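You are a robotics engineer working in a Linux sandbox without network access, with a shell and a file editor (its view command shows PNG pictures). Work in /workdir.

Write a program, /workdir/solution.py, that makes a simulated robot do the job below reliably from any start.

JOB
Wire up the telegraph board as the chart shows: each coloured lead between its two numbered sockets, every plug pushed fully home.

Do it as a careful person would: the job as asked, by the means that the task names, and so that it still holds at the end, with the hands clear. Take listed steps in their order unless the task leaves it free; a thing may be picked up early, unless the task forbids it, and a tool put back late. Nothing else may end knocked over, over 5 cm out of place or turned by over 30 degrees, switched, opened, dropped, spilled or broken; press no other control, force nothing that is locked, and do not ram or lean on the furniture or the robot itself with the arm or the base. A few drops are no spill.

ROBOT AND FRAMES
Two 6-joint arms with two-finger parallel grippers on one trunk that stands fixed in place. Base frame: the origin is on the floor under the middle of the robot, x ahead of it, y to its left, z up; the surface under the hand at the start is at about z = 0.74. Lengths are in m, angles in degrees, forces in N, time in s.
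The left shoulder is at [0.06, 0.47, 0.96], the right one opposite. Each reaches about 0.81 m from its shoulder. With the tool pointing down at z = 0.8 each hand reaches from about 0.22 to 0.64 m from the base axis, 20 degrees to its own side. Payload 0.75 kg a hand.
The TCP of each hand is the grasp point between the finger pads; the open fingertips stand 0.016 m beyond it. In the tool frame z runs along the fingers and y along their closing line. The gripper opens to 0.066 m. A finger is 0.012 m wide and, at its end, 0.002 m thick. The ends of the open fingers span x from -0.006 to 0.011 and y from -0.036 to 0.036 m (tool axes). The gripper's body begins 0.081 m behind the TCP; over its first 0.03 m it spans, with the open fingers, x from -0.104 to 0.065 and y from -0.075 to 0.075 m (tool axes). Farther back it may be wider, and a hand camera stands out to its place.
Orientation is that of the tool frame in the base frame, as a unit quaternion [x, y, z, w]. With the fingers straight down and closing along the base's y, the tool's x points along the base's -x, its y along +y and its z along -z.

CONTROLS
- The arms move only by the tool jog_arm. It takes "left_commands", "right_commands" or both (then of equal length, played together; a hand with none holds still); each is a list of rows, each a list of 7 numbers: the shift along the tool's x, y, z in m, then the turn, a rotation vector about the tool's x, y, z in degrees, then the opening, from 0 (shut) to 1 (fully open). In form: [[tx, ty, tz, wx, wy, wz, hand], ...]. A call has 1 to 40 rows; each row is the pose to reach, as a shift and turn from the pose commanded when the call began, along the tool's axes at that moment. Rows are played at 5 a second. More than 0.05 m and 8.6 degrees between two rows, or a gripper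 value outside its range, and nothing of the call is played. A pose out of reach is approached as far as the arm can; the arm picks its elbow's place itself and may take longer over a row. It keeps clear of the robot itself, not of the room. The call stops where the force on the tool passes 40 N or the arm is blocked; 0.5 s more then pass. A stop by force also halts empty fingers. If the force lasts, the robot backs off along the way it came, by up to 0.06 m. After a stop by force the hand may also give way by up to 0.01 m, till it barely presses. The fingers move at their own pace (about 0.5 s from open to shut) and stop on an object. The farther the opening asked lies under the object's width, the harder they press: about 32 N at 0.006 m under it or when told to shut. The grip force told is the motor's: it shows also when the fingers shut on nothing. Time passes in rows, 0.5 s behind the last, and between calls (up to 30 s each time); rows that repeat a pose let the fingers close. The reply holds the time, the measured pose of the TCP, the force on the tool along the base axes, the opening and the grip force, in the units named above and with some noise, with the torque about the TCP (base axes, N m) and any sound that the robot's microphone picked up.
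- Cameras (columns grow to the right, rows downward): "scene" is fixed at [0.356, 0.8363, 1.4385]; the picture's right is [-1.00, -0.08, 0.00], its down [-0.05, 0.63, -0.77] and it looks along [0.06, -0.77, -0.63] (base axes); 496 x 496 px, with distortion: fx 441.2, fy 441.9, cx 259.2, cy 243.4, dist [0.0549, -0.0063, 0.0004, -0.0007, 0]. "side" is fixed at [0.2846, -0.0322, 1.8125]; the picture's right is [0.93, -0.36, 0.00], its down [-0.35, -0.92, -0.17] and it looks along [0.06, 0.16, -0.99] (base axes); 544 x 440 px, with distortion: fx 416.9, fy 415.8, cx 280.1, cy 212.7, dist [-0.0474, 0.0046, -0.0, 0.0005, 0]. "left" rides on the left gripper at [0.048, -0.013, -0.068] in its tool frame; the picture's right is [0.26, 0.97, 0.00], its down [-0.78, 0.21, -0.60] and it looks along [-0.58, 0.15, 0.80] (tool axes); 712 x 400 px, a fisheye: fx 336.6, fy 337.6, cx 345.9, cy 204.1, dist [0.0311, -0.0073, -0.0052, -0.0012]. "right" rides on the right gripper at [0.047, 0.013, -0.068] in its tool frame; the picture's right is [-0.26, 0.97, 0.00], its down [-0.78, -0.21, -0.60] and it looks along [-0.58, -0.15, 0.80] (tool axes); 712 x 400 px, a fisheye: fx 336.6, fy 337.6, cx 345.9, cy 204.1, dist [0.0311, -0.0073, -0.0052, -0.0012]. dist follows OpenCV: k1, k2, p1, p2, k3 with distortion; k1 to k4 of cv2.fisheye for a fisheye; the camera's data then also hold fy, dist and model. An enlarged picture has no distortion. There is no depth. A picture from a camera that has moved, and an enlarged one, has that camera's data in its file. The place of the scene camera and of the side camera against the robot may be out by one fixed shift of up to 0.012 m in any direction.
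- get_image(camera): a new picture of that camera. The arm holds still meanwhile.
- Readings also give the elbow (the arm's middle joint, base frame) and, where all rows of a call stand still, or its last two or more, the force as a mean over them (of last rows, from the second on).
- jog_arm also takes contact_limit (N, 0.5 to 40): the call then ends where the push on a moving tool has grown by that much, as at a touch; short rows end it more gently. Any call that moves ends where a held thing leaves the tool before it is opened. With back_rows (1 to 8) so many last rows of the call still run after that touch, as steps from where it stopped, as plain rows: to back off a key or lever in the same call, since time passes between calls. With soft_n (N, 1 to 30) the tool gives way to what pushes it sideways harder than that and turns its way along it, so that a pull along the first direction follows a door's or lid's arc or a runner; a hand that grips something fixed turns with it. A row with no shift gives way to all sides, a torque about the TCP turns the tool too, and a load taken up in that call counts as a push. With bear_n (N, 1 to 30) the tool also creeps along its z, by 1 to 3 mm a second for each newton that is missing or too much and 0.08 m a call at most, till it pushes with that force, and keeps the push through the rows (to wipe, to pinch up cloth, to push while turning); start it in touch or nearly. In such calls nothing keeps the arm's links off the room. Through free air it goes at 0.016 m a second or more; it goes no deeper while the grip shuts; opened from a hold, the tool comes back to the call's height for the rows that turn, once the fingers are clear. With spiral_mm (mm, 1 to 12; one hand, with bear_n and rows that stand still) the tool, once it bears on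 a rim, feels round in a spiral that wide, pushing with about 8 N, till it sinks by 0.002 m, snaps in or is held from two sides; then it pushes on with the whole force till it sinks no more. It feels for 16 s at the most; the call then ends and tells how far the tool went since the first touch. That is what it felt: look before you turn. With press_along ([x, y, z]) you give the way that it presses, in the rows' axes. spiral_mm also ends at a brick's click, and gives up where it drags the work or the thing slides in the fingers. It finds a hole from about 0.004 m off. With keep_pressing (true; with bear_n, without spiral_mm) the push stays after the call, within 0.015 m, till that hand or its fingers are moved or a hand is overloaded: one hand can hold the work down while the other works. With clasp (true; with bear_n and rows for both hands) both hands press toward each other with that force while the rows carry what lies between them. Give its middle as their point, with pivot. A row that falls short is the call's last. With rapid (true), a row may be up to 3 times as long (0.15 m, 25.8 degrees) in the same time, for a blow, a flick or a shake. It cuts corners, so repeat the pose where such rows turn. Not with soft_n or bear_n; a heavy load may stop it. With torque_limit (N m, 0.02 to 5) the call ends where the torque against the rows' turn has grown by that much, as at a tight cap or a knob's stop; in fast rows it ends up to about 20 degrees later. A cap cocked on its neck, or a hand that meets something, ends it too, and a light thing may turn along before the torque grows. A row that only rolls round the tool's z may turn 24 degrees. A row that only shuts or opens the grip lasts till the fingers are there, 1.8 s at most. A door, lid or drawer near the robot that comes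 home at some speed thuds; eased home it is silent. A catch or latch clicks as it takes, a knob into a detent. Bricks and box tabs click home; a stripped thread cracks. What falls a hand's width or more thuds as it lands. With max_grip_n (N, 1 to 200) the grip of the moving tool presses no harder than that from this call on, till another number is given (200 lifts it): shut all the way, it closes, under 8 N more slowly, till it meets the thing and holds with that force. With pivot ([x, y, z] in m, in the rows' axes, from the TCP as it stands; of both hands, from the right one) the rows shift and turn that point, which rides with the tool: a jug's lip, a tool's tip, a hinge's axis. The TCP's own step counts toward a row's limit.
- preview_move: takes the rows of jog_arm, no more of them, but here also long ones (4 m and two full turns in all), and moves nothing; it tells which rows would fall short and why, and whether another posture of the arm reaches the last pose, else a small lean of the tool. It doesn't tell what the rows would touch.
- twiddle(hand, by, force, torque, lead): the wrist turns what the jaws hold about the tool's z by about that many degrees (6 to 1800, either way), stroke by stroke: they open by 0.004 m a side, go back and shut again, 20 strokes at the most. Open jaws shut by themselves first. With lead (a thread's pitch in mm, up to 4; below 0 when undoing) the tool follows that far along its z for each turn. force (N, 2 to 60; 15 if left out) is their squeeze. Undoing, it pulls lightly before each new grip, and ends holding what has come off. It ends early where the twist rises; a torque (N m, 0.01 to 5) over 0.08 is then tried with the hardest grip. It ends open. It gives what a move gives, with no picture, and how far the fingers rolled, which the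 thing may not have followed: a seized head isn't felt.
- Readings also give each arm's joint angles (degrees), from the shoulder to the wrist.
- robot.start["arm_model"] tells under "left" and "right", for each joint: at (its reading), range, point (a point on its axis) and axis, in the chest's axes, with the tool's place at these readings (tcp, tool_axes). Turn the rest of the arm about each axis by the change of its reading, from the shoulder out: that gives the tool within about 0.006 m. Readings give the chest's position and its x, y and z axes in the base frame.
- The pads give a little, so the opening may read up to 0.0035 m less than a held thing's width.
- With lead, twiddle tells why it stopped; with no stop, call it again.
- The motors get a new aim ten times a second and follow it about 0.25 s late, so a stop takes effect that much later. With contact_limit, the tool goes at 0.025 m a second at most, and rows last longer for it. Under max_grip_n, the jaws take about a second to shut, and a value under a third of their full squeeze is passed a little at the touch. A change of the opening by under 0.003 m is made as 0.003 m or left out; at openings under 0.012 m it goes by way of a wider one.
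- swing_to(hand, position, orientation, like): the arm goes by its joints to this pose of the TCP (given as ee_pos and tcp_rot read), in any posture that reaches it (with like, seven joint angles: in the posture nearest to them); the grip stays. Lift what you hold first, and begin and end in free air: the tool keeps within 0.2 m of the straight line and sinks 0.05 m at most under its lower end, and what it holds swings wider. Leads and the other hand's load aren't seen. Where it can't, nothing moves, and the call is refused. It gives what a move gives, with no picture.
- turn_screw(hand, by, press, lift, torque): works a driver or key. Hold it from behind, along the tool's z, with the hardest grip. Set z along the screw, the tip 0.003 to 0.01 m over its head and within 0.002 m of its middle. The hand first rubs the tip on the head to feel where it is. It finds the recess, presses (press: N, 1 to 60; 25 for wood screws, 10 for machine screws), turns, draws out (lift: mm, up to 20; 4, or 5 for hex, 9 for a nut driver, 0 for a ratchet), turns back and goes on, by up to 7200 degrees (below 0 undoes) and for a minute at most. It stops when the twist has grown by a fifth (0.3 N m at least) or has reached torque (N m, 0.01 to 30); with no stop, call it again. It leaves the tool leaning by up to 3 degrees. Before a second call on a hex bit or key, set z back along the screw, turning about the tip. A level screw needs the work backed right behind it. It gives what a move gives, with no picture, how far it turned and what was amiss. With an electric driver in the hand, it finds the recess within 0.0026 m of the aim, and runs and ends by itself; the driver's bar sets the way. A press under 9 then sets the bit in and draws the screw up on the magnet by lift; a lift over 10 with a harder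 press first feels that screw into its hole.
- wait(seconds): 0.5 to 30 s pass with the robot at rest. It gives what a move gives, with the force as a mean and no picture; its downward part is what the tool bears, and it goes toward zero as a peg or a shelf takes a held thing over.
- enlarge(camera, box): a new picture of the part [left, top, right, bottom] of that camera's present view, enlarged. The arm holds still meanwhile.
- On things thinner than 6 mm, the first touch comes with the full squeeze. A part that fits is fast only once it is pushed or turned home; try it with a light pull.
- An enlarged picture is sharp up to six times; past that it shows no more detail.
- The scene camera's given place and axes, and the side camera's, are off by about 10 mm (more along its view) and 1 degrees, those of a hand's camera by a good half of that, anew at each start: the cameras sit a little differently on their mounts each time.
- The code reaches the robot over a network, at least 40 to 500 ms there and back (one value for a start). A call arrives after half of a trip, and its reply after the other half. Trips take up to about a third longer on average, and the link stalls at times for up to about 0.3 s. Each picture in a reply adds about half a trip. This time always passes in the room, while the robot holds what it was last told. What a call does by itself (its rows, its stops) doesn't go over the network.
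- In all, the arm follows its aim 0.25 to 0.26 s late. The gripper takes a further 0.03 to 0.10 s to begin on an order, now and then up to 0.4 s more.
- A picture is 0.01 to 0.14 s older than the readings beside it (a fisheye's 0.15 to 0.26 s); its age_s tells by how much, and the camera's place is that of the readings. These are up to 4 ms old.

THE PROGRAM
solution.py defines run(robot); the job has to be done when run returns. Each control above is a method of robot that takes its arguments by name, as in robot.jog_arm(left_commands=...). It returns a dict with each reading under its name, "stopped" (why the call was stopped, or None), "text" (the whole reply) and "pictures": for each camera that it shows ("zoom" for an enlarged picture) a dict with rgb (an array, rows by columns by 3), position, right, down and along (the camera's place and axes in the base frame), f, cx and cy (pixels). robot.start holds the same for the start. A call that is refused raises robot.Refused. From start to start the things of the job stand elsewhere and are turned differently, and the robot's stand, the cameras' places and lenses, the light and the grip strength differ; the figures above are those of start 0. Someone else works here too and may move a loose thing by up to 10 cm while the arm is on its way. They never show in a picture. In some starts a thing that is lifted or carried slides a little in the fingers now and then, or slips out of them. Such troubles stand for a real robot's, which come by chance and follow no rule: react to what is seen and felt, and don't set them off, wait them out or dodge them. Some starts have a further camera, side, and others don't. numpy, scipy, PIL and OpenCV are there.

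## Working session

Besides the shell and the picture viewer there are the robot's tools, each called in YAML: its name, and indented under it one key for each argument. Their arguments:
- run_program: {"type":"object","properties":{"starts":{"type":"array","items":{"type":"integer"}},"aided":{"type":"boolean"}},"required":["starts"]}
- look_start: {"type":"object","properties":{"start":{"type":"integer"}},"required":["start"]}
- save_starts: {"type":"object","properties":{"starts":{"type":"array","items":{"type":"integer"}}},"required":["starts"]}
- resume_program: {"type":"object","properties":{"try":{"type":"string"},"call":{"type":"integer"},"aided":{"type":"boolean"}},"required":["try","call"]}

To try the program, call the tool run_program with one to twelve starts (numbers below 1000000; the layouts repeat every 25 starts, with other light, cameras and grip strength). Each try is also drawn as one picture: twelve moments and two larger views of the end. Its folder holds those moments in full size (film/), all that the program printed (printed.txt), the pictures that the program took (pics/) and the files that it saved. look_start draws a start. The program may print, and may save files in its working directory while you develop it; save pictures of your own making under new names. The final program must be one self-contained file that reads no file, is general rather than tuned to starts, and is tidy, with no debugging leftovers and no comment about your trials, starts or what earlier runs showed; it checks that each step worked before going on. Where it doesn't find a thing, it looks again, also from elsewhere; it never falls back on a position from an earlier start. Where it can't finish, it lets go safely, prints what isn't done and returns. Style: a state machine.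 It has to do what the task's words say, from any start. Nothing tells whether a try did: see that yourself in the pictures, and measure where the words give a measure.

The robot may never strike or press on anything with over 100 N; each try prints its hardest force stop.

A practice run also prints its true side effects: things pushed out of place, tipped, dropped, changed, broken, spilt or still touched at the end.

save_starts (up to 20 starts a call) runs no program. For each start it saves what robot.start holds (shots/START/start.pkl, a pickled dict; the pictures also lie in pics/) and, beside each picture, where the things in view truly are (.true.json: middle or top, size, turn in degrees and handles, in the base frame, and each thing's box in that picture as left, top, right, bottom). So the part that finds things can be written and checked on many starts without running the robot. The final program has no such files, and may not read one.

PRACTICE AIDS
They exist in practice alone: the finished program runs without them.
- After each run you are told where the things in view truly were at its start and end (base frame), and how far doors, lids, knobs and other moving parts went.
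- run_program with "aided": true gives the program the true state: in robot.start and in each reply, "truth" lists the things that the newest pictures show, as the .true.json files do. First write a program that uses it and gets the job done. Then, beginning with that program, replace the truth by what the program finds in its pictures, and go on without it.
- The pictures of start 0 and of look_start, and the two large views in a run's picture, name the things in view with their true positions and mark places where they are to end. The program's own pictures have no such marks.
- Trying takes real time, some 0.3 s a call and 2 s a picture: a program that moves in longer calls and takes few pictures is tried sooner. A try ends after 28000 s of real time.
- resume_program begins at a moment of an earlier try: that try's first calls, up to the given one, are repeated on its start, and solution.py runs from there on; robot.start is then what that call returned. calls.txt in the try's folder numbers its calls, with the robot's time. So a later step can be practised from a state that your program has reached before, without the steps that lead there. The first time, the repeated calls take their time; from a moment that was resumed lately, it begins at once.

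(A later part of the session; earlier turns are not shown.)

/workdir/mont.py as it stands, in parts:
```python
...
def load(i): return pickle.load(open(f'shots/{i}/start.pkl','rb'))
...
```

View /workdir/v/scene0.png

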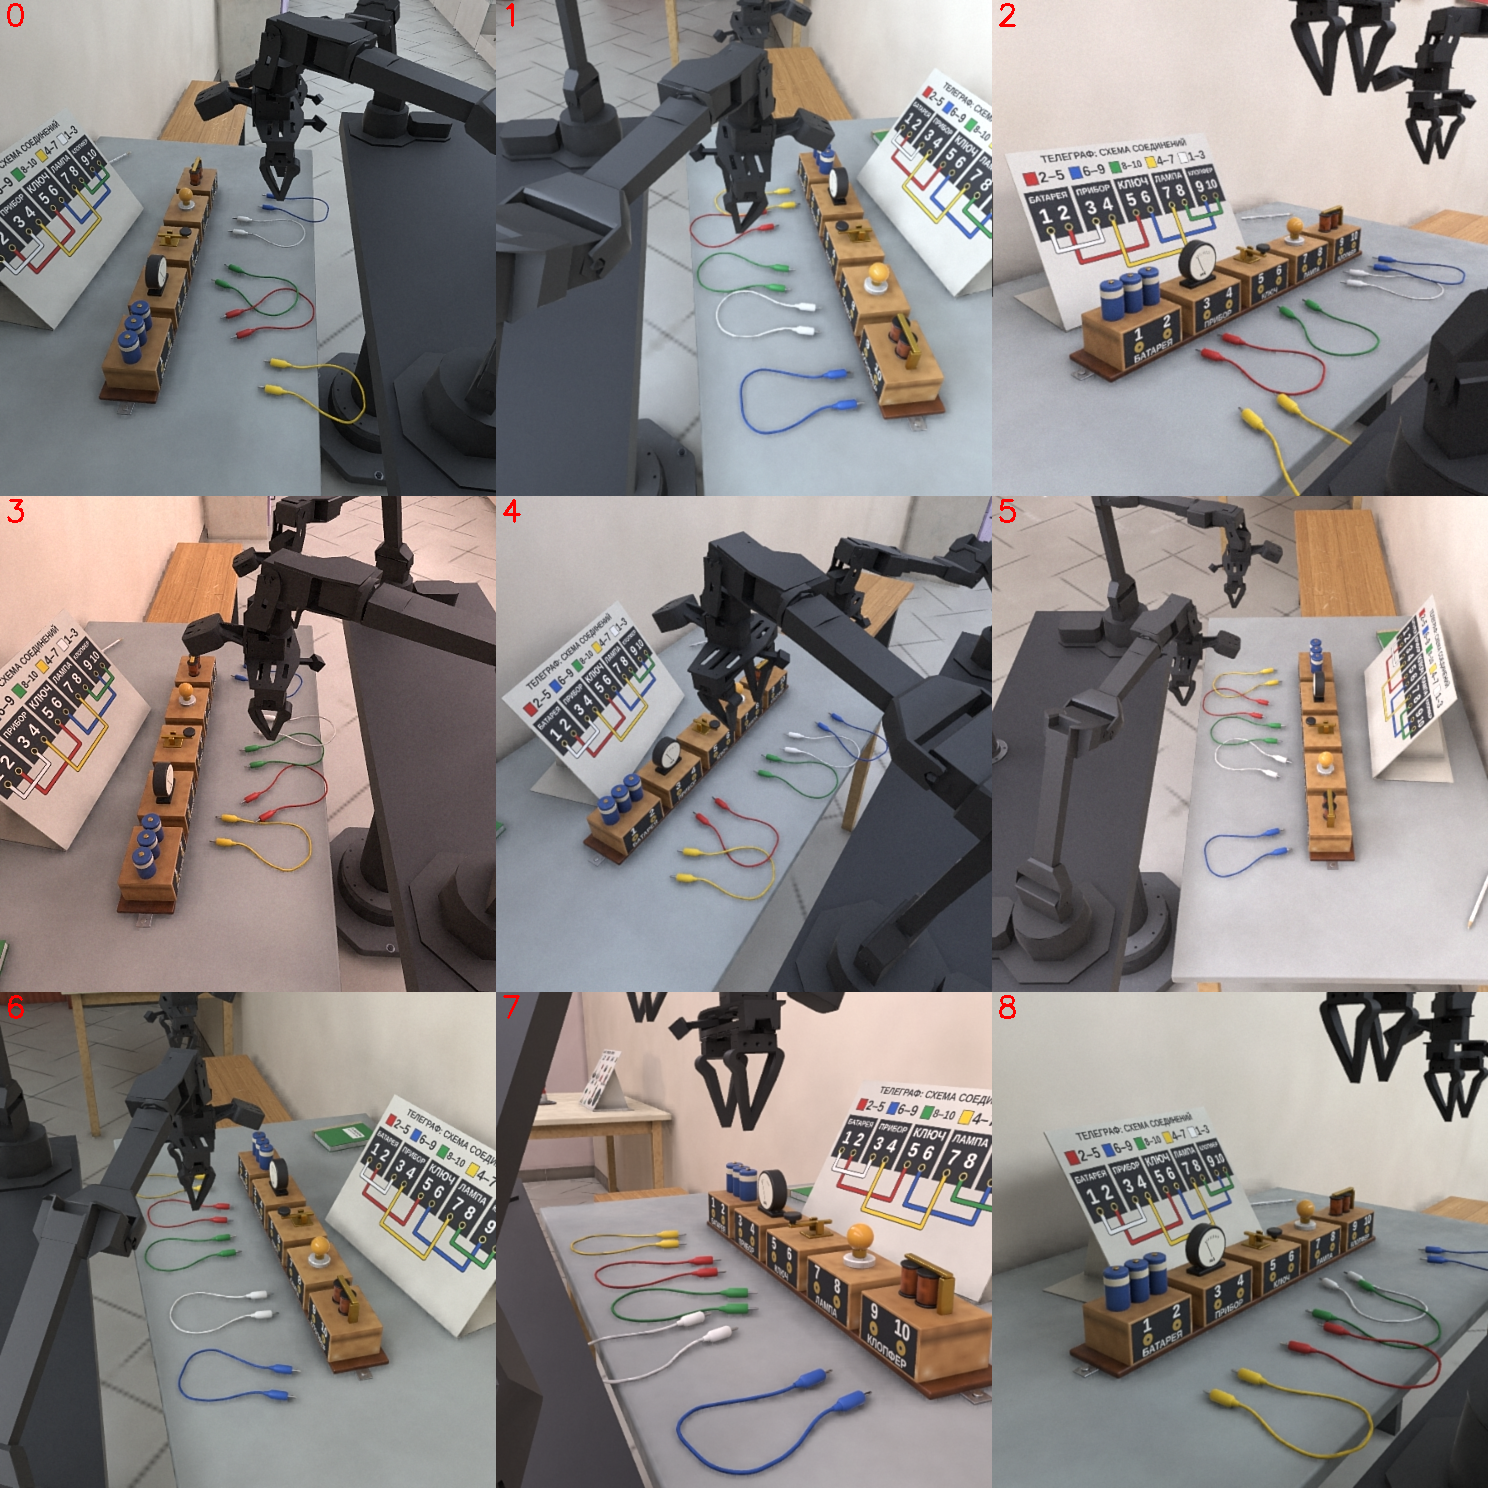

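View /workdir/v/scene1.png

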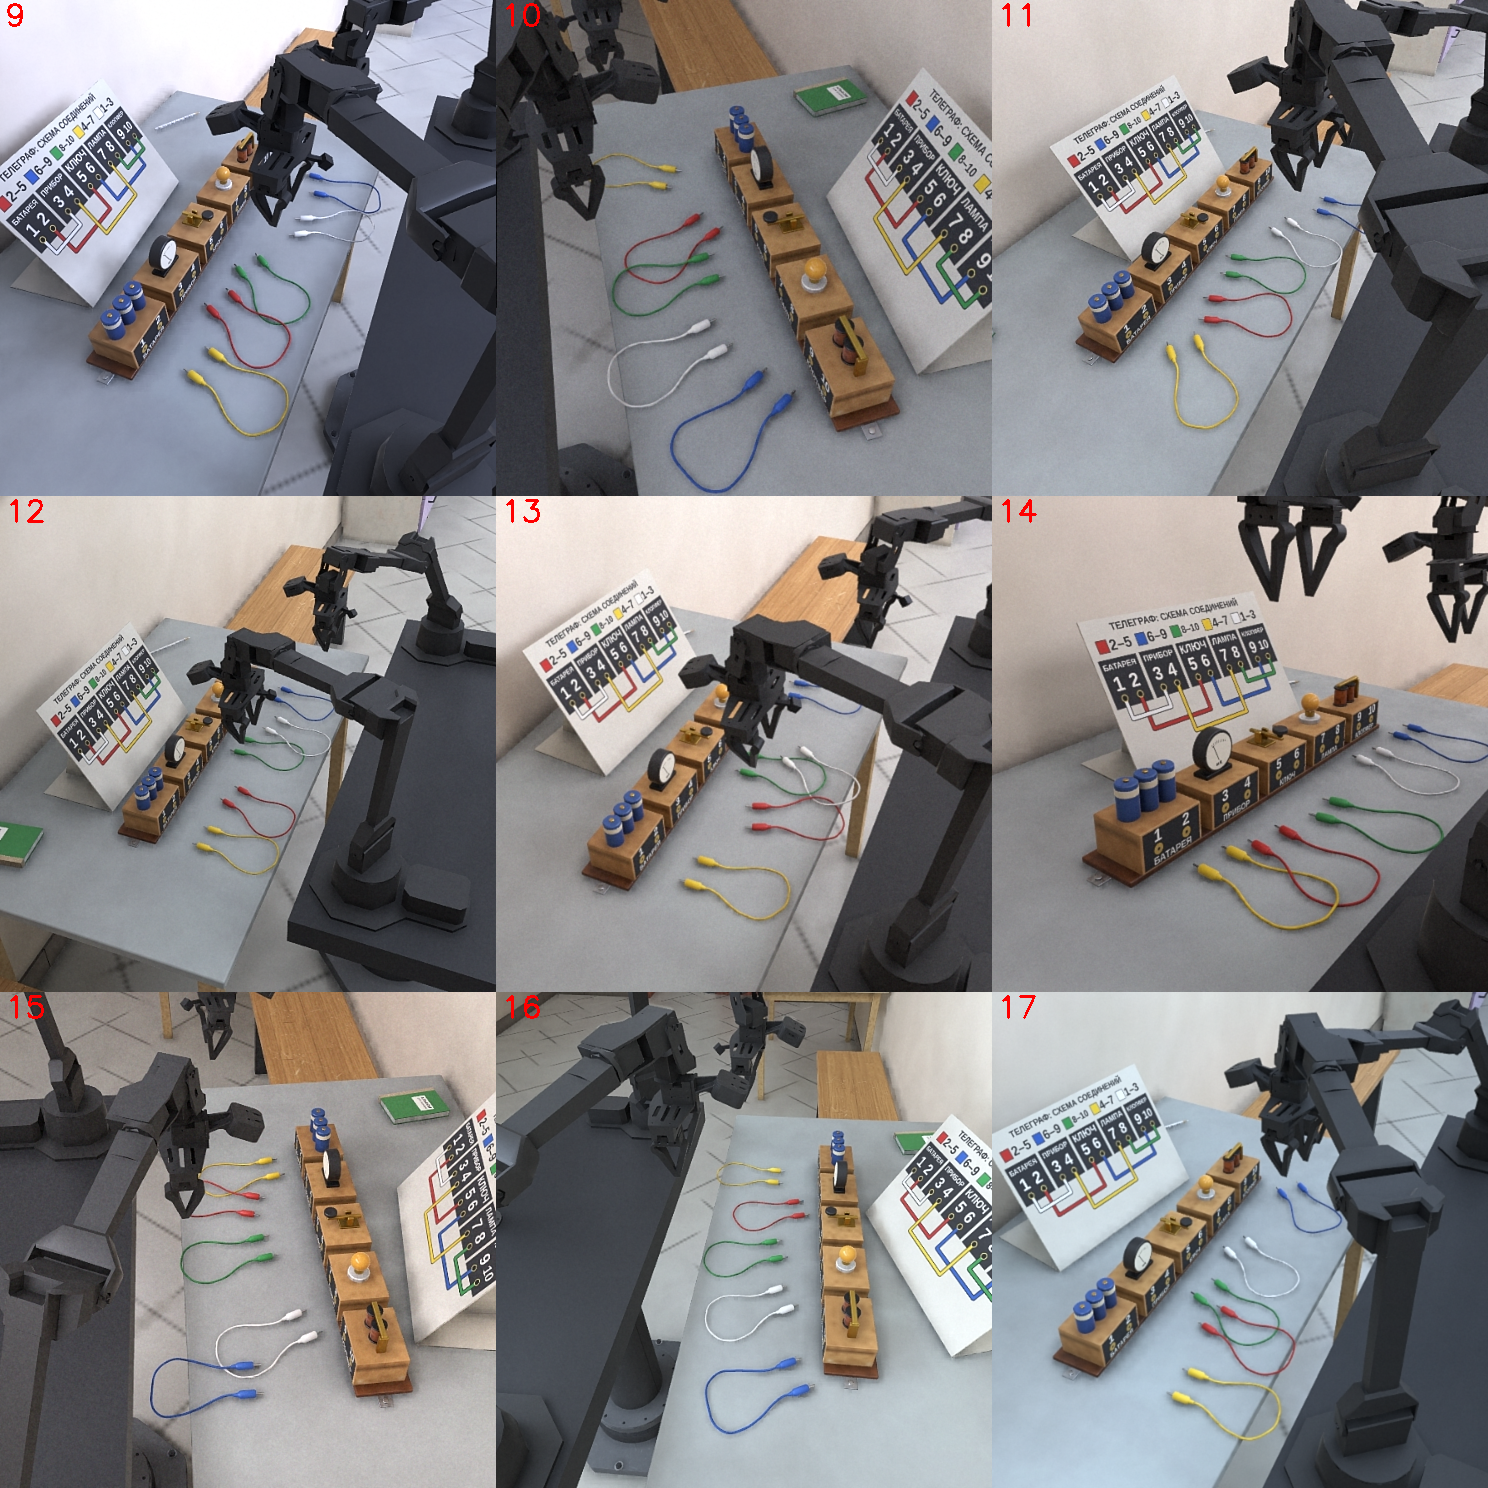

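View /workdir/v/scene2.png

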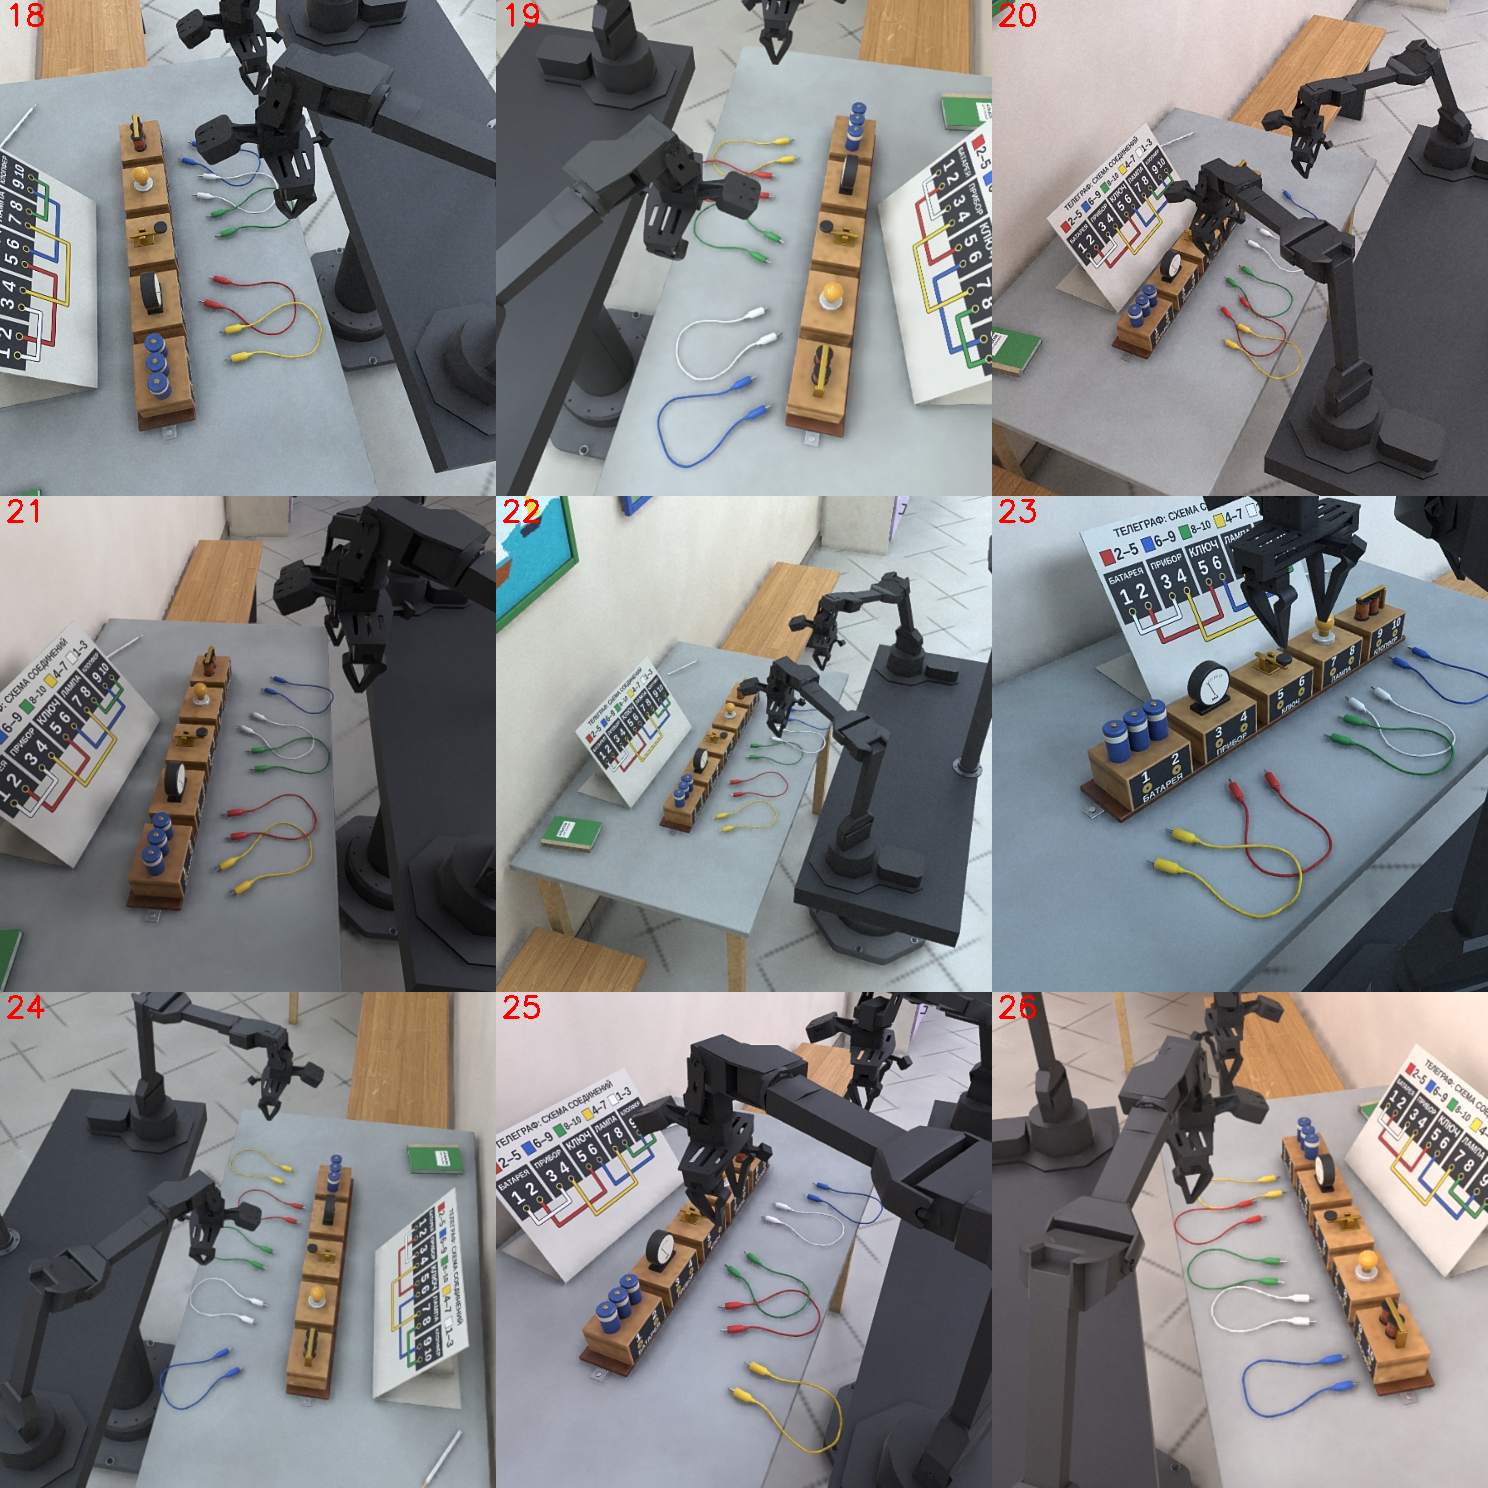

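```bash
cd /workdir; cat > st.py <<'E'
import json,glob,numpy as np
names=set()
def truth(i):
    P={}
    for f in glob.glob(f'shots/{i}/pics/*.true.json'):
        for t in json.load(open(f))['things']:
            names.add(t['name'])
            P[(t['name'],tuple(t['centre']))]=t
    return P
if __name__=='__main__':
  for i in range(40):
    P=truth(i)
    print(i,' | '.join(f"{k[0][0]} {k[1][0]:.3f},{k[1][1]:.3f},{k[1][2]-.74:.3f} {t['yaw']+90:.0f}" for k,t in sorted(P.items(),key=lambda a:-a[0][1][1]) if 'plug' in k[0]))
  print(names)
E
python3 st.py
```

```text
0 y 0.352,0.402,0.007 -7 | y 0.345,0.347,0.007 -6 | r 0.415,0.289,0.006 29 | r 0.443,0.241,0.007 28 | g 0.479,0.151,0.006 -24 | g 0.456,0.100,0.006 -23 | w 0.463,-0.032,0.006 -5 | w 0.458,-0.088,0.006 -5 | b 0.397,-0.150,0.006 -8 | b 0.390,-0.205,0.006 -8
1 y 0.500,0.360,0.006 2 | y 0.502,0.304,0.006 2 | r 0.432,0.286,0.006 8 | r 0.440,0.230,0.006 8 | g 0.450,0.096,0.006 -18 | g 0.433,0.042,0.006 -18 | w 0.480,-0.013,0.006 -15 | w 0.465,-0.067,0.006 -15 | b 0.498,-0.159,0.006 1 | b 0.499,-0.215,0.006 1
2 y 0.350,0.385,0.007 -14 | y 0.336,0.332,0.006 -14 | r 0.492,0.310,0.006 9 | r 0.500,0.255,0.006 9 | g 0.492,0.119,0.006 -18 | g 0.476,0.066,0.006 -18 | w 0.469,-0.067,0.006 25 | w 0.493,-0.118,0.006 25 | b 0.471,-0.179,0.007 16 | b 0.489,-0.233,0.006 17
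3 y 0.476,0.303,0.006 -5 | y 0.471,0.247,0.006 -5 | r 0.396,0.244,0.006 36 | r 0.428,0.198,0.006 36 | g 0.422,0.102,0.007 18 | g 0.437,0.053,0.006 15 | w 0.406,-0.002,0.007 -4 | w 0.399,-0.057,0.006 -7 | b 0.481,-0.219,0.006 -21 | b 0.461,-0.271,0.006 -21
4 y 0.424,0.455,0.006 25 | y 0.448,0.405,0.007 24 | r 0.478,0.325,0.006 -10 | r 0.468,0.270,0.006 -11 | g 0.432,0.146,0.006 12 | g 0.443,0.091,0.006 12 | w 0.417,0.045,0.006 19 | w 0.435,-0.008,0.006 19 | b 0.387,-0.081,0.007 -15 | b 0.373,-0.135,0.006 -15
5 y 0.460,0.423,0.006 14 | y 0.473,0.369,0.006 14 | r 0.446,0.281,0.007 -20 | r 0.429,0.226,0.006 -18 | g 0.479,0.188,0.006 -6 | g 0.468,0.130,0.007 -6 | w 0.491,0.061,0.006 -26 | w 0.467,0.010,0.006 -26 | b 0.468,-0.166,0.006 17 | b 0.484,-0.220,0.006 17
6 y 0.463,0.492,0.006 -9 | y 0.455,0.436,0.006 -9 | r 0.481,0.345,0.006 -18 | r 0.464,0.292,0.006 -18 | g 0.456,0.226,0.006 -1 | g 0.455,0.170,0.006 -1 | w 0.481,0.025,0.006 -6 | w 0.475,-0.031,0.006 -6 | b 0.471,-0.171,0.006 -24 | b 0.448,-0.222,0.006 -24
7 y 0.413,0.438,0.006 -16 | y 0.397,0.384,0.006 -16 | r 0.423,0.280,0.006 -12 | r 0.411,0.225,0.006 -12 | g 0.422,0.131,0.006 -22 | g 0.402,0.079,0.006 -22 | w 0.339,0.073,0.006 17 | w 0.355,0.019,0.006 17 | b 0.408,-0.118,0.006 15 | b 0.422,-0.173,0.006 15
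8 y 0.417,0.403,0.006 4 | y 0.421,0.347,0.006 4 | r 0.413,0.250,0.006 12 | r 0.404,0.173,0.007 2 | g 0.442,0.144,0.006 6 | w 0.495,0.031,0.006 -20 | g 0.443,0.000,0.007 -25 | w 0.476,-0.023,0.006 -19 | b 0.400,-0.189,0.006 26 | b 0.425,-0.240,0.006 26
9 y 0.446,0.397,0.006 -15 | y 0.432,0.343,0.006 -15 | r 0.480,0.257,0.006 -26 | r 0.455,0.207,0.007 -27 | g 0.469,0.141,0.006 -35 | g 0.437,0.095,0.006 -34 | w 0.387,-0.009,0.006 31 | w 0.391,-0.066,0.006 26 | b 0.388,-0.166,0.006 2 | b 0.422,-0.231,0.006 -3
10 y 0.439,0.398,0.006 -32 | y 0.409,0.350,0.006 -32 | r 0.451,0.237,0.006 29 | r 0.478,0.188,0.006 29 | g 0.442,0.133,0.006 5 | g 0.448,0.077,0.006 5 | w 0.409,-0.013,0.006 14 | w 0.422,-0.068,0.006 14 | b 0.461,-0.130,0.006 30 | b 0.490,-0.179,0.006 30
11 y 0.464,0.374,0.006 -37 | y 0.431,0.329,0.006 -37 | r 0.438,0.278,0.006 23 | r 0.459,0.226,0.006 23 | g 0.464,0.148,0.006 18 | g 0.481,0.095,0.006 18 | w 0.437,-0.033,0.006 -18 | w 0.418,-0.086,0.006 -20 | b 0.365,-0.160,0.006 3 | b 0.368,-0.215,0.006 3
12 y 0.441,0.418,0.006 -3 | y 0.438,0.362,0.006 -3 | r 0.441,0.268,0.006 -19 | r 0.422,0.216,0.006 -19 | g 0.484,0.084,0.006 1 | g 0.485,0.028,0.006 1 | w 0.437,-0.030,0.007 -19 | w 0.421,-0.085,0.006 -19 | b 0.471,-0.174,0.006 -12 | b 0.459,-0.229,0.006 -12
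13 y 0.450,0.390,0.006 2 | y 0.453,0.334,0.006 2 | r 0.396,0.221,0.006 24 | r 0.417,0.169,0.007 23 | g 0.480,0.086,0.006 3 | g 0.490,0.030,0.006 9 | w 0.410,0.018,0.006 -30 | w 0.387,-0.030,0.006 -28 | b 0.485,-0.214,0.006 6 | b 0.491,-0.270,0.006 6
14 y 0.439,0.415,0.006 -2 | y 0.437,0.359,0.006 -2 | r 0.418,0.327,0.007 -10 | r 0.411,0.271,0.006 -9 | g 0.390,0.205,0.006 9 | g 0.399,0.150,0.006 9 | w 0.442,-0.019,0.006 -12 | w 0.430,-0.073,0.006 -12 | b 0.439,-0.167,0.006 -5 | b 0.434,-0.222,0.006 -5
15 y 0.473,0.436,0.006 11 | y 0.484,0.381,0.006 11 | r 0.431,0.316,0.007 -19 | r 0.414,0.262,0.006 -18 | g 0.425,0.191,0.006 12 | g 0.436,0.136,0.006 12 | w 0.471,-0.012,0.006 21 | w 0.490,-0.065,0.006 21 | b 0.370,-0.115,0.006 -1 | b 0.369,-0.171,0.006 -1
16 y 0.426,0.380,0.006 -3 | y 0.423,0.324,0.006 -3 | r 0.481,0.243,0.006 16 | r 0.496,0.189,0.006 16 | g 0.430,0.088,0.006 17 | g 0.447,0.035,0.006 17 | w 0.449,-0.055,0.006 27 | w 0.475,-0.105,0.006 27 | b 0.482,-0.227,0.006 25 | b 0.506,-0.278,0.006 25
17 y 0.394,0.420,0.006 2 | y 0.396,0.364,0.006 2 | r 0.426,0.259,0.006 -12 | r 0.414,0.204,0.007 -12 | g 0.479,0.196,0.006 -19 | g 0.461,0.143,0.006 -19 | w 0.489,0.045,0.006 -28 | w 0.463,-0.005,0.006 -28 | b 0.474,-0.207,0.006 -38 | b 0.440,-0.251,0.006 -38
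18 y 0.456,0.352,0.006 3 | y 0.458,0.295,0.006 3 | r 0.491,0.233,0.006 -28 | r 0.465,0.183,0.006 -28 | g 0.434,0.076,0.006 12 | g 0.447,0.022,0.007 10 | w 0.471,-0.035,0.006 -19 | w 0.451,-0.088,0.006 -17 | b 0.492,-0.145,0.006 -32 | b 0.463,-0.193,0.006 -32
19 y 0.435,0.434,0.006 21 | y 0.456,0.381,0.006 21 | r 0.416,0.325,0.006 4 | r 0.420,0.269,0.006 4 | g 0.462,0.166,0.006 -19 | g 0.443,0.113,0.006 -19 | w 0.461,-0.002,0.006 35 | w 0.492,-0.048,0.006 35 | b 0.464,-0.135,0.006 38 | b 0.499,-0.180,0.006 38
20 y 0.386,0.327,0.006 -9 | y 0.377,0.272,0.007 -8 | r 0.439,0.240,0.006 -31 | r 0.410,0.193,0.006 -31 | g 0.469,0.145,0.006 -20 | g 0.450,0.093,0.006 -20 | w 0.474,-0.003,0.006 -12 | w 0.462,-0.058,0.006 -12 | b 0.498,-0.190,0.006 -38 | b 0.464,-0.234,0.006 -38
21 y 0.444,0.450,0.006 37 | y 0.479,0.406,0.006 37 | r 0.466,0.341,0.007 15 | r 0.481,0.287,0.006 15 | g 0.435,0.162,0.006 13 | g 0.448,0.107,0.006 13 | w 0.481,0.036,0.006 -28 | w 0.455,-0.014,0.006 -28 | b 0.433,-0.116,0.006 -22 | b 0.412,-0.168,0.006 -22
22 y 0.446,0.402,0.006 38 | y 0.480,0.357,0.006 38 | r 0.463,0.254,0.006 29 | r 0.491,0.205,0.006 29 | g 0.471,0.072,0.006 17 | g 0.486,0.018,0.006 18 | w 0.426,-0.039,0.006 -2 | w 0.426,-0.096,0.006 0 | b 0.419,-0.156,0.006 9 | b 0.427,-0.211,0.006 9
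23 y 0.443,0.454,0.006 23 | y 0.466,0.405,0.007 18 | r 0.476,0.293,0.006 -23 | r 0.454,0.242,0.006 -23 | g 0.442,0.102,0.006 16 | g 0.458,0.049,0.007 16 | w 0.481,0.005,0.006 -11 | w 0.467,-0.049,0.006 -12 | b 0.502,-0.156,0.006 -5 | b 0.497,-0.212,0.006 -5
24 y 0.453,0.455,0.006 -20 | y 0.434,0.402,0.006 -20 | r 0.502,0.316,0.006 -10 | r 0.492,0.260,0.006 -10 | g 0.442,0.150,0.006 -18 | g 0.425,0.097,0.006 -18 | w 0.445,-0.017,0.006 -15 | w 0.431,-0.071,0.006 -15 | b 0.388,-0.165,0.006 38 | b 0.422,-0.209,0.006 38
25 y 0.352,0.402,0.007 -7 | y 0.345,0.347,0.007 -6 | r 0.415,0.289,0.006 29 | r 0.443,0.241,0.007 28 | g 0.479,0.151,0.006 -24 | g 0.456,0.100,0.006 -23 | w 0.463,-0.032,0.006 -5 | w 0.458,-0.088,0.006 -5 | b 0.397,-0.150,0.006 -8 | b 0.390,-0.205,0.006 -8
26 y 0.500,0.360,0.006 2 | y 0.502,0.304,0.006 2 | r 0.432,0.286,0.006 8 | r 0.440,0.230,0.006 8 | g 0.450,0.096,0.006 -18 | g 0.433,0.042,0.006 -18 | w 0.480,-0.013,0.006 -15 | w 0.465,-0.067,0.006 -15 | b 0.498,-0.159,0.006 1 | b 0.499,-0.215,0.006 1
27 y 0.350,0.385,0.007 -14 | y 0.336,0.332,0.006 -14 | r 0.492,0.310,0.006 9 | r 0.500,0.255,0.006 9 | g 0.492,0.119,0.006 -18 | g 0.476,0.066,0.006 -18 | w 0.469,-0.067,0.006 25 | w 0.493,-0.118,0.006 25 | b 0.471,-0.179,0.007 16 | b 0.489,-0.233,0.006 17
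28 y 0.476,0.303,0.006 -5 | y 0.471,0.247,0.006 -5 | r 0.396,0.244,0.006 36 | r 0.428,0.198,0.006 36 | g 0.422,0.102,0.007 18 | g 0.437,0.053,0.006 15 | w 0.406,-0.002,0.007 -4 | w 0.399,-0.057,0.006 -7 | b 0.481,-0.219,0.006 -21 | b 0.461,-0.271,0.006 -21
29 y 0.424,0.455,0.006 25 | y 0.448,0.405,0.007 24 | r 0.478,0.325,0.006 -10 | r 0.468,0.270,0.006 -11 | g 0.432,0.146,0.006 12 | g 0.443,0.091,0.006 12 | w 0.417,0.045,0.006 19 | w 0.435,-0.008,0.006 19 | b 0.387,-0.081,0.007 -15 | b 0.373,-0.135,0.006 -15
30 y 0.460,0.423,0.006 14 | y 0.473,0.369,0.006 14 | r 0.446,0.281,0.007 -20 | r 0.429,0.226,0.006 -18 | g 0.479,0.188,0.006 -6 | g 0.468,0.130,0.007 -6 | w 0.491,0.061,0.006 -26 | w 0.467,0.010,0.006 -26 | b 0.468,-0.166,0.006 17 | b 0.484,-0.220,0.006 17
31 y 0.463,0.492,0.006 -9 | y 0.455,0.436,0.006 -9 | r 0.481,0.345,0.006 -18 | r 0.464,0.292,0.006 -18 | g 0.456,0.226,0.006 -1 | g 0.455,0.170,0.006 -1 | w 0.481,0.025,0.006 -6 | w 0.475,-0.031,0.006 -6 | b 0.471,-0.171,0.006 -24 | b 0.448,-0.222,0.006 -24
32 y 0.413,0.438,0.006 -16 | y 0.397,0.384,0.006 -16 | r 0.423,0.280,0.006 -12 | r 0.411,0.225,0.006 -12 | g 0.422,0.131,0.006 -22 | g 0.402,0.079,0.006 -22 | w 0.339,0.073,0.006 17 | w 0.355,0.019,0.006 17 | b 0.408,-0.118,0.006 15 | b 0.422,-0.173,0.006 15
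33 y 0.417,0.403,0.006 4 | y 0.421,0.347,0.006 4 | r 0.413,0.250,0.006 12 | r 0.404,0.173,0.007 2 | g 0.442,0.144,0.006 6 | w 0.495,0.031,0.006 -20 | g 0.443,0.000,0.007 -25 | w 0.476,-0.023,0.006 -19 | b 0.400,-0.189,0.006 26 | b 0.425,-0.240,0.006 26
34 y 0.446,0.397,0.006 -15 | y 0.432,0.343,0.006 -15 | r 0.480,0.257,0.006 -26 | r 0.455,0.207,0.007 -27 | g 0.469,0.141,0.006 -35 | g 0.437,0.095,0.006 -34 | w 0.387,-0.009,0.006 31 | w 0.391,-0.066,0.006 26 | b 0.388,-0.166,0.006 2 | b 0.422,-0.231,0.006 -3
35 y 0.439,0.398,0.006 -32 | y 0.409,0.350,0.006 -32 | r 0.451,0.237,0.006 29 | r 0.478,0.188,0.006 29 | g 0.442,0.133,0.006 5 | g 0.448,0.077,0.006 5 | w 0.409,-0.013,0.006 14 | w 0.422,-0.068,0.006 14 | b 0.461,-0.130,0.006 30 | b 0.490,-0.179,0.006 30
36 y 0.464,0.374,0.006 -37 | y 0.431,0.329,0.006 -37 | r 0.438,0.278,0.006 23 | r 0.459,0.226,0.006 23 | g 0.464,0.148,0.006 18 | g 0.481,0.095,0.006 18 | w 0.437,-0.033,0.006 -18 | w 0.418,-0.086,0.006 -20 | b 0.365,-0.160,0.006 3 | b 0.368,-0.215,0.006 3
37 y 0.441,0.418,0.006 -3 | y 0.438,0.362,0.006 -3 | r 0.441,0.268,0.006 -19 | r 0.422,0.216,0.006 -19 | g 0.484,0.084,0.006 1 | g 0.485,0.028,0.006 1 | w 0.437,-0.030,0.007 -19 | w 0.421,-0.085,0.006 -19 | b 0.471,-0.174,0.006 -12 | b 0.459,-0.229,0.006 -12
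38 y 0.450,0.390,0.006 2 | y 0.453,0.334,0.006 2 | r 0.396,0.221,0.006 24 | r 0.417,0.169,0.007 23 | g 0.480,0.086,0.006 3 | g 0.490,0.030,0.006 9 | w 0.410,0.018,0.006 -30 | w 0.387,-0.030,0.006 -28 | b 0.485,-0.214,0.006 6 | b 0.491,-0.270,0.006 6
39 y 0.439,0.415,0.006 -2 | y 0.437,0.359,0.006 -2 | r 0.418,0.327,0.007 -10 | r 0.411,0.271,0.006 -9 | g 0.390,0.205,0.006 9 | g 0.399,0.150,0.006 9 | w 0.442,-0.019,0.006 -12 | w 0.430,-0.073,0.006 -12 | b 0.439,-0.167,0.006 -5 | b 0.434,-0.222,0.006 -5
{'red plug', 'green plug', 'white lead', 'wiring chart', 'yellow lead', 'blue lead', 'blue plug', 'red lead', 'white plug', 'green lead', 'yellow plug'}
```

```bash
cd /workdir; cat > solution.py <<'E'
import time, numpy as np
def run(robot):
    print([a for a in dir(robot) if not a.startswith('_')])
    r=robot.jog_arm(left_commands=[[0,0,0.02,0,0,0,1]])
    print(r['text']); print(r.keys(), r['pictures'].keys()); print(r.get('truth'))
    r=robot.get_image(camera='left')
    print(r['text']); print(r.keys(), r['pictures'].keys())
    r=robot.jog_arm(left_commands=[[0,0,0.02,0,0,0,1]],right_commands=[[0,0,-0.02,0,0,0,1]])
    print(r['text']); print(r.keys(), r['pictures'].keys())
    r=robot.preview_move(left_commands=[[0,0,0.5,0,0,0,1]])
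    print(r['text']); print(r.keys())
    r=robot.enlarge(camera='scene',box=[100,250,300,450])
    print(r['text']); print({a:(b.shape if a=='rgb' else b) for a,b in r['pictures']['zoom'].items()})
    r=robot.enlarge(camera='left',box=[220,100,420,300])
    print(r['text']); print({a:(b.shape if a=='rgb' else b) for a,b in r['pictures']['zoom'].items()})
    r=robot.enlarge(camera='right',box=[300,80,420,180])
    print(r['text']); print({a:(b.shape if a=='rgb' else b) for a,b in r['pictures']['zoom'].items()})
    r=robot.wait(seconds=0.5)
    print(r['text']); print(r.keys())
E
```

```text
(no output)
```

run_program:
  starts: [0]
  aided: true

```text
start 0: the program ran to its end; ended at 4 s after 8 calls; force stops 0; side effects: none; picture: runs/003_start0/film.png
truly, at the start (base frame, m): red lead middle [0.334, 0.211, 0.743]; red plug middle [0.415, 0.289, 0.746], turned -61.0 degrees; red plug middle [0.443, 0.241, 0.747], turned -62.0 degrees; blue lead middle [0.285, -0.162, 0.742]; blue plug middle [0.397, -0.15, 0.746], turned -98.0 degrees; blue plug middle [0.39, -0.205, 0.746], turned -98.0 degrees; green lead middle [0.367, 0.169, 0.744]; green plug middle [0.479, 0.151, 0.746], turned -114.0 degrees; green plug middle [0.456, 0.1, 0.746], turned -113.0 degrees; yellow lead middle [0.24, 0.386, 0.734]; yellow plug middle [0.352, 0.402, 0.747], turned -97.0 degrees; yellow plug middle [0.345, 0.347, 0.747], turned -96.0 degrees; white lead middle [0.352, -0.05, 0.743]; white plug middle [0.463, -0.032, 0.746], turned -95.0 degrees; white plug middle [0.458, -0.088, 0.746], turned -95.0 degrees
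truly, at the end (base frame, m): red lead middle [0.334, 0.211, 0.743]; red plug middle [0.415, 0.289, 0.746], turned -61.0 degrees; red plug middle [0.443, 0.241, 0.747], turned -62.0 degrees; blue lead middle [0.285, -0.162, 0.742]; blue plug middle [0.397, -0.15, 0.746], turned -98.0 degrees; blue plug middle [0.39, -0.205, 0.746], turned -98.0 degrees; green lead middle [0.367, 0.169, 0.744]; green plug middle [0.479, 0.151, 0.746], turned -114.0 degrees; green plug middle [0.456, 0.1, 0.746], turned -113.0 degrees; yellow lead middle [0.24, 0.386, 0.734]; yellow plug middle [0.352, 0.402, 0.747], turned -97.0 degrees; yellow plug middle [0.345, 0.347, 0.747], turned -96.0 degrees; white lead middle [0.352, -0.05, 0.743]; white plug middle [0.463, -0.032, 0.746], turned -95.0 degrees; white plug middle [0.458, -0.088, 0.746], turned -95.0 degrees
elbow', 'right_ee_pos', 'right_tcp_rot', 'right_ft_force', 'right_ft_torque', 'right_width', 'right_grasp_force', 'right_joint angles', 'right_elbow', "left joints allow a turn about the tool's z of", "right joints allow a turn about the tool's z of", 'chest position', 'chest axes', 'truth', 'pictures']) dict_keys([])
every row is in reach
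dict_keys(['stopped', 'text', 'every row is in reach', 'truth', 'pictures'])
2.50 times; it has an f, cx and cy of its own
{'position': array([0.356 , 0.8363, 1.4385]), 'right': array([-0.9968, -0.0805,  0.    ]), 'down': array([-0.051 ,  0.6315, -0.7737]), 'along': array([ 0.0623, -0.7712, -0.6335]), 'f': 1101.1, 'cx': 394.2, 'cy': -14.4, 'age_s': 0.076, 'rgb': (496, 496, 3)}
3.32 times; it has an f, cx and cy of its own
{'position': array([0.3151, 0.2554, 1.1189]), 'right': array([-0.2539,  0.9671,  0.0192]), 'down': array([0.785 , 0.1945, 0.588 ]), 'along': array([ 0.565 ,  0.1644, -0.8086]), 'f': 1117.5, 'cx': 452.5, 'cy': 371.4, 'age_s': 0.172, 'rgb': (712, 712, 3)}
5.62 times; it has an f, cx and cy of its own
{'position': array([ 0.3011, -0.0363,  1.1013]), 'right': array([ 0.251 ,  0.9679, -0.0119]), 'down': array([ 0.781 , -0.1952,  0.5934]), 'along': array([ 0.5719, -0.1583, -0.8049]), 'f': 1892.7, 'cx': 270.4, 'cy': 792.2, 'age_s': 0.216, 'rgb': (712, 712, 3)}
t: 3.6
left_ee_pos: [0.3621, 0.2691, 1.05]
left_tcp_rot: [0.001, 1.0, 0.007, -0.007]
left_ft_force: [5.5, -4.1, 2.3]
left_mean force: [5.94, -4.25, 2.94]
left_ft_torque: [0.18, 0.1, 0.06]
left_width: 0.066
left_grasp_force: 0.0
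left_joint angles: [33.7, 1.4, 0.0, 90.3, -0.2, 89.5, 33.6]
left_elbow: [0.116, 0.4329, 1.2579]
right_ee_pos: [0.3482, -0.0505, 1.0344]
right_tcp_rot: [-0.003, 1.0, -0.006, -0.004]
right_ft_force: [-8.2, -11.8, -5.8]
right_mean force: [-8.17, -11.64, -5.61]
right_ft_torque: [0.25, -0.07, 0.01]
right_width: 0.066
right_grasp_force: 0.2
right_joint angles: [55.6, 34.1, 0.0, 44.5, -0.1, 102.1, 55.2]
right_elbow: [0.1829, -0.2912, 1.175]
chest position: [-0.0, 0.0, 0.9601]
chest axes: [[1.0, 0.0, 0.0], [0.0, 1.0, 0.0], [0.0, 0.0, 1.0]]
dict_keys(['stopped', 'text', 't', 'left_ee_pos', 'left_tcp_rot', 'left_ft_force', 'left_mean force', 'left_ft_torque', 'left_width', 'left_grasp_force', 'left_joint angles', 'left_elbow', 'right_ee_pos', 'right_tcp_rot', 'right_ft_force', 'right_mean force', 'right_ft_torque', 'right_width', 'right_grasp_force', 'right_joint angles', 'right_elbow', 'chest position', 'chest axes', 'truth', 'pictures'])
```

```bash
cd /workdir; ls -R runs/003_start0; cat runs/003_start0/calls.txt; head -c 6000 runs/003_start0/printed.txt; grep -h -o '{"name": "wiring chart[^}]*}' shots/*/pics/*.true.json | head -3
```

```text
runs/003_start0:
calls.txt
film
film.png
pics
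printed.txt
solution.py

runs/003_start0/film:
00_0s.png
01_0s.png
02_0s.png
03_0s.png
04_0s.png
05_0s.png
06_4s.png
07_4s.png
08_4s.png
09_4s.png
10_4s.png
11_4s.png

runs/003_start0/pics:
000_left.json
000_left.png
000_right.json
000_right.png
000_scene.json
000_scene.png
000_side.json
000_side.png
002_left.json
002_left.png
005_zoom.json
005_zoom.png
006_zoom.json
006_zoom.png
007_zoom.json
007_zoom.png
1 0.8 s jog_arm
2 0.9 s get_image
3 1.9 s jog_arm
4 2.0 s preview_move
5 2.1 s enlarge
6 2.3 s enlarge
7 2.5 s enlarge
8 3.6 s wait
['Refused', 'start']
t: 0.8
left_ee_pos: [0.3623, 0.2689, 1.0712]
left_tcp_rot: [0.001, 1.0, 0.007, -0.006]
left_ft_force: [5.7, -2.9, 2.6]
left_ft_torque: [-0.01, 0.13, -0.04]
left_width: 0.066
left_grasp_force: 0.0
left_joint angles: [33.7, 1.4, 0.0, 86.2, -0.2, 93.5, 33.6]
left_elbow: [0.116, 0.4329, 1.2579]
right_ee_pos: [0.3484, -0.0501, 1.0119]
right_tcp_rot: [-0.003, 1.0, -0.009, -0.004]
right_ft_force: [5.6, 7.8, 4.0]
right_ft_torque: [-0.15, 0.21, 0.02]
right_width: 0.066
right_grasp_force: 0.0
right_joint angles: [55.6, 33.5, 0.0, 50.0, -0.1, 97.7, 55.2]
right_elbow: [0.1823, -0.2929, 1.1769]
left joints allow a turn about the tool's z of: [200.0, -140.0]
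chest position: [-0.0, 0.0, 0.9601]
chest axes: [[1.0, 0.0, 0.0], [0.0, 1.0, 0.0], [0.0, 0.0, 1.0]]
dict_keys(['stopped', 'text', 't', 'left_ee_pos', 'left_tcp_rot', 'left_ft_force', 'left_ft_torque', 'left_width', 'left_grasp_force', 'left_joint angles', 'left_elbow', 'right_ee_pos', 'right_tcp_rot', 'right_ft_force', 'right_ft_torque', 'right_width', 'right_grasp_force', 'right_joint angles', 'right_elbow', "left joints allow a turn about the tool's z of", 'chest position', 'chest axes', 'truth', 'pictures']) dict_keys([])
[{'name': 'red lead', 'centre': [0.334, 0.211, 0.743], 'corners': [[0.391, 0.275, 0.746], [0.273, 0.227, 0.742], [0.317, 0.151, 0.742], [0.418, 0.228, 0.747]], 'top_z': 0.747}, {'name': 'red plug', 'centre': [0.415, 0.289, 0.746], 'size': [0.013, 0.013, 0.044], 'yaw': -61.0, 'tilt': 90, 'foot_top_z': [0.74, 0.753]}, {'name': 'red plug', 'centre': [0.443, 0.241, 0.747], 'size': [0.013, 0.013, 0.044], 'yaw': -62.0, 'tilt': 89, 'foot_top_z': [0.74, 0.753]}, {'name': 'blue lead', 'centre': [0.285, -0.162, 0.742], 'corners': [[0.246, -0.112, 0.741], [0.234, -0.201, 0.74], [0.362, -0.201, 0.746], [0.37, -0.146, 0.746]], 'top_z': 0.746}, {'name': 'blue plug', 'centre': [0.397, -0.15, 0.746], 'size': [0.013, 0.013, 0.044], 'yaw': -98.0, 'tilt': 90, 'foot_top_z': [0.74, 0.753]}, {'name': 'blue plug', 'centre': [0.39, -0.205, 0.746], 'size': [0.013, 0.013, 0.044], 'yaw': -98.0, 'tilt': 90, 'foot_top_z': [0.74, 0.753]}, {'name': 'green lead', 'centre': [0.367, 0.169, 0.744], 'corners': [[0.344, 0.226, 0.742], [0.307, 0.151, 0.745], [0.43, 0.111, 0.746], [0.453, 0.162, 0.746]], 'top_z': 0.746}, {'name': 'green plug', 'centre': [0.479, 0.151, 0.746], 'size': [0.013, 0.013, 0.044], 'yaw': -114.0, 'tilt': 90, 'foot_top_z': [0.74, 0.753]}, {'name': 'green plug', 'centre':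 [0.456, 0.1, 0.746], 'size': [0.013, 0.013, 0.044], 'yaw': -113.0, 'tilt': 90, 'foot_top_z': [0.74, 0.753]}, {'name': 'yellow lead', 'centre': [0.24, 0.386, 0.734], 'corners': [[0.204, 0.433, 0.726], [0.193, 0.348, 0.722], [0.318, 0.35, 0.746], [0.324, 0.405, 0.747]], 'top_z': 0.747}, {'name': 'yellow plug', 'centre': [0.352, 0.402, 0.747], 'size': [0.013, 0.013, 0.044], 'yaw': -97.0, 'tilt': 90, 'foot_top_z': [0.74, 0.754]}, {'name': 'yellow plug', 'centre': [0.345, 0.347, 0.747], 'size': [0.013, 0.013, 0.044], 'yaw': -96.0, 'tilt': 90, 'foot_top_z': [0.74, 0.753]}, {'name': 'white lead', 'centre': [0.352, -0.05, 0.743], 'corners': [[0.312, -0.004, 0.742], [0.301, -0.086, 0.742], [0.431, -0.085, 0.746], [0.436, -0.03, 0.746]], 'top_z': 0.746}, {'name': 'white plug', 'centre': [0.463, -0.032, 0.746], 'size': [0.013, 0.013, 0.044], 'yaw': -95.0, 'tilt': 90, 'foot_top_z': [0.74, 0.753]}, {'name': 'white plug', 'centre': [0.458, -0.088, 0.746], 'size': [0.013, 0.013, 0.044], 'yaw': -95.0, 'tilt': 90, 'foot_top_z': [0.74, 0.753]}]
taken
dict_keys(['stopped', 'text', 'taken', 'truth', 'pictures']) dict_keys(['left'])
t: 1.9
left_ee_pos: [0.3624, 0.2692, 1.0509]
left_tcp_rot: [0.001, 1.0, 0.007, -0.006]
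left_ft_force: [5.0, -2.9, 2.5]
left_ft_torque: [0.13, 0.1, 0.0]
left_width: 0.066
left_grasp_force: 0.0
left_joint angles: [33.7, 1.4, 0.0, 90.1, -0.2, 89.6, 33.6]
left_elbow: [0.116, 0.4329, 1.2579]
right_ee_pos: [0.3482, -0.0505, 1.0343]
right_tcp_rot: [-0.003, 1.0, -0.006, -0.004]
right_ft_force: [-8.7, -11.7, -5.3]
right_ft_torque: [0.21, -0.03, 0.02]
right_width: 0.066
right_grasp_force: 0.1
right_joint angles: [55.6, 34.1, 0.0, 44.6, -0.1, 102.1, 55.2]
right_elbow: [0.1829, -0.2912, 1.175]
left joints allow a turn about the tool's z of: [200.0, -140.0]
right joints allow a turn about the tool's z of: [120.0, -230.0]
chest position: [-0.0, 0.0, 0.9601]
chest axes: [[1.0, 0.0, 0.0], [0.0, 1.0, 0.0], [0.0, 0.0, 1.0]]
dict_keys(['stopped', 'text', 't', 'left_ee_pos', 'left_tcp_rot', 'left_ft_force', 'left_ft_torque', 'left_width', 'left_grasp_force', 'left_joint angles', 'left_elbow', 'right_ee_pos', 'right_tcp_rot', 'right_ft_force', 'right_ft_torque', 'right_width', 'right_grasp_force', 'right_joint angles', 'right_elbow', "left joints allow a turn about the tool's z of", "right joints allow a turn about the tool's z of", 'chest position', 'chest axes', 'truth', 'pictures']) dict_keys([])
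every row is in reach
dict_keys(['stopped', 'text', 'every row is in reach', 'truth', 'pictures'])
2.50 times; it has an f, cx and cy of its own
{'position': array([0.356 , 0.8363, 1.4385]), 'right': array([-0.9968, -0.0805,  0.    ]), 'down': array([-0.051 ,  0.6315, -0.7737]), 'along': array([ 0.0623, -0.7712, -0.6335]), 'f': 1101.1, 'cx': 394.2, 'cy': -14.4, 'age_s': 0.076, 'rgb': (496, 496, 3)}
3.32 times; it has an f, cx and cy of its own
{'position': array([0.3151, 0.2554, 1.1189]), 'right': array([-0.2539,  0.9671,  0.0192]), 'down': array([0.785 , 0.1945, 0.588 ]), 'along': array([ 0.565 ,  0.1644, -0.8086]), 'f': 1117.5, 'cx': 452.5, 'cy': 371.4, 'age_s': 0.172, 'rgb': (712, 712, 3)}
5.62 times; it has an f, cx and cy of its own
{'position': array([ 0.3011, -0.0363,  1.1013]), 'right': array([ 0.251 ,  0.9679, -0.0119]), 'down': array([ 0.781 , -0.1952,  0.5934]), 'along': array([ 0.5719, -0.1583, -0.8049]), 'f': 1892.7, 'cx': 270.4, 'cy': 792.2, 'age_s': 0.216, 'rgb': (712, 712, 3)}
t: 3.6
left_ee_pos: [0.3621, 0.2691, 1.05]
left_tcp_rot: [0.001, 1.0, 0.007, -0.{"name": "wiring chart", "centre": [0.767, 0.14, 0.873], "size": [0.42, 0.193, 0.265], "yaw": -92.0, "tilt": 0, "foot_top_z": [0.74, 1.005], "box": [8, 203, 358, 466]}
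{"name": "wiring chart", "centre": [0.767, 0.14, 0.873], "size": [0.42, 0.193, 0.265], "yaw": -92.0, "tilt": 0, "foot_top_z": [0.74, 1.005], "box": [382, 250, 686, 495]}
{"name": "wiring chart", "centre": [0.767, 0.14, 0.873], "size": [0.42, 0.193, 0.265], "yaw": -92.0, "tilt": 0, "foot_top_z": [0.74, 1.005], "box": [54, 121, 204, 314]}
```

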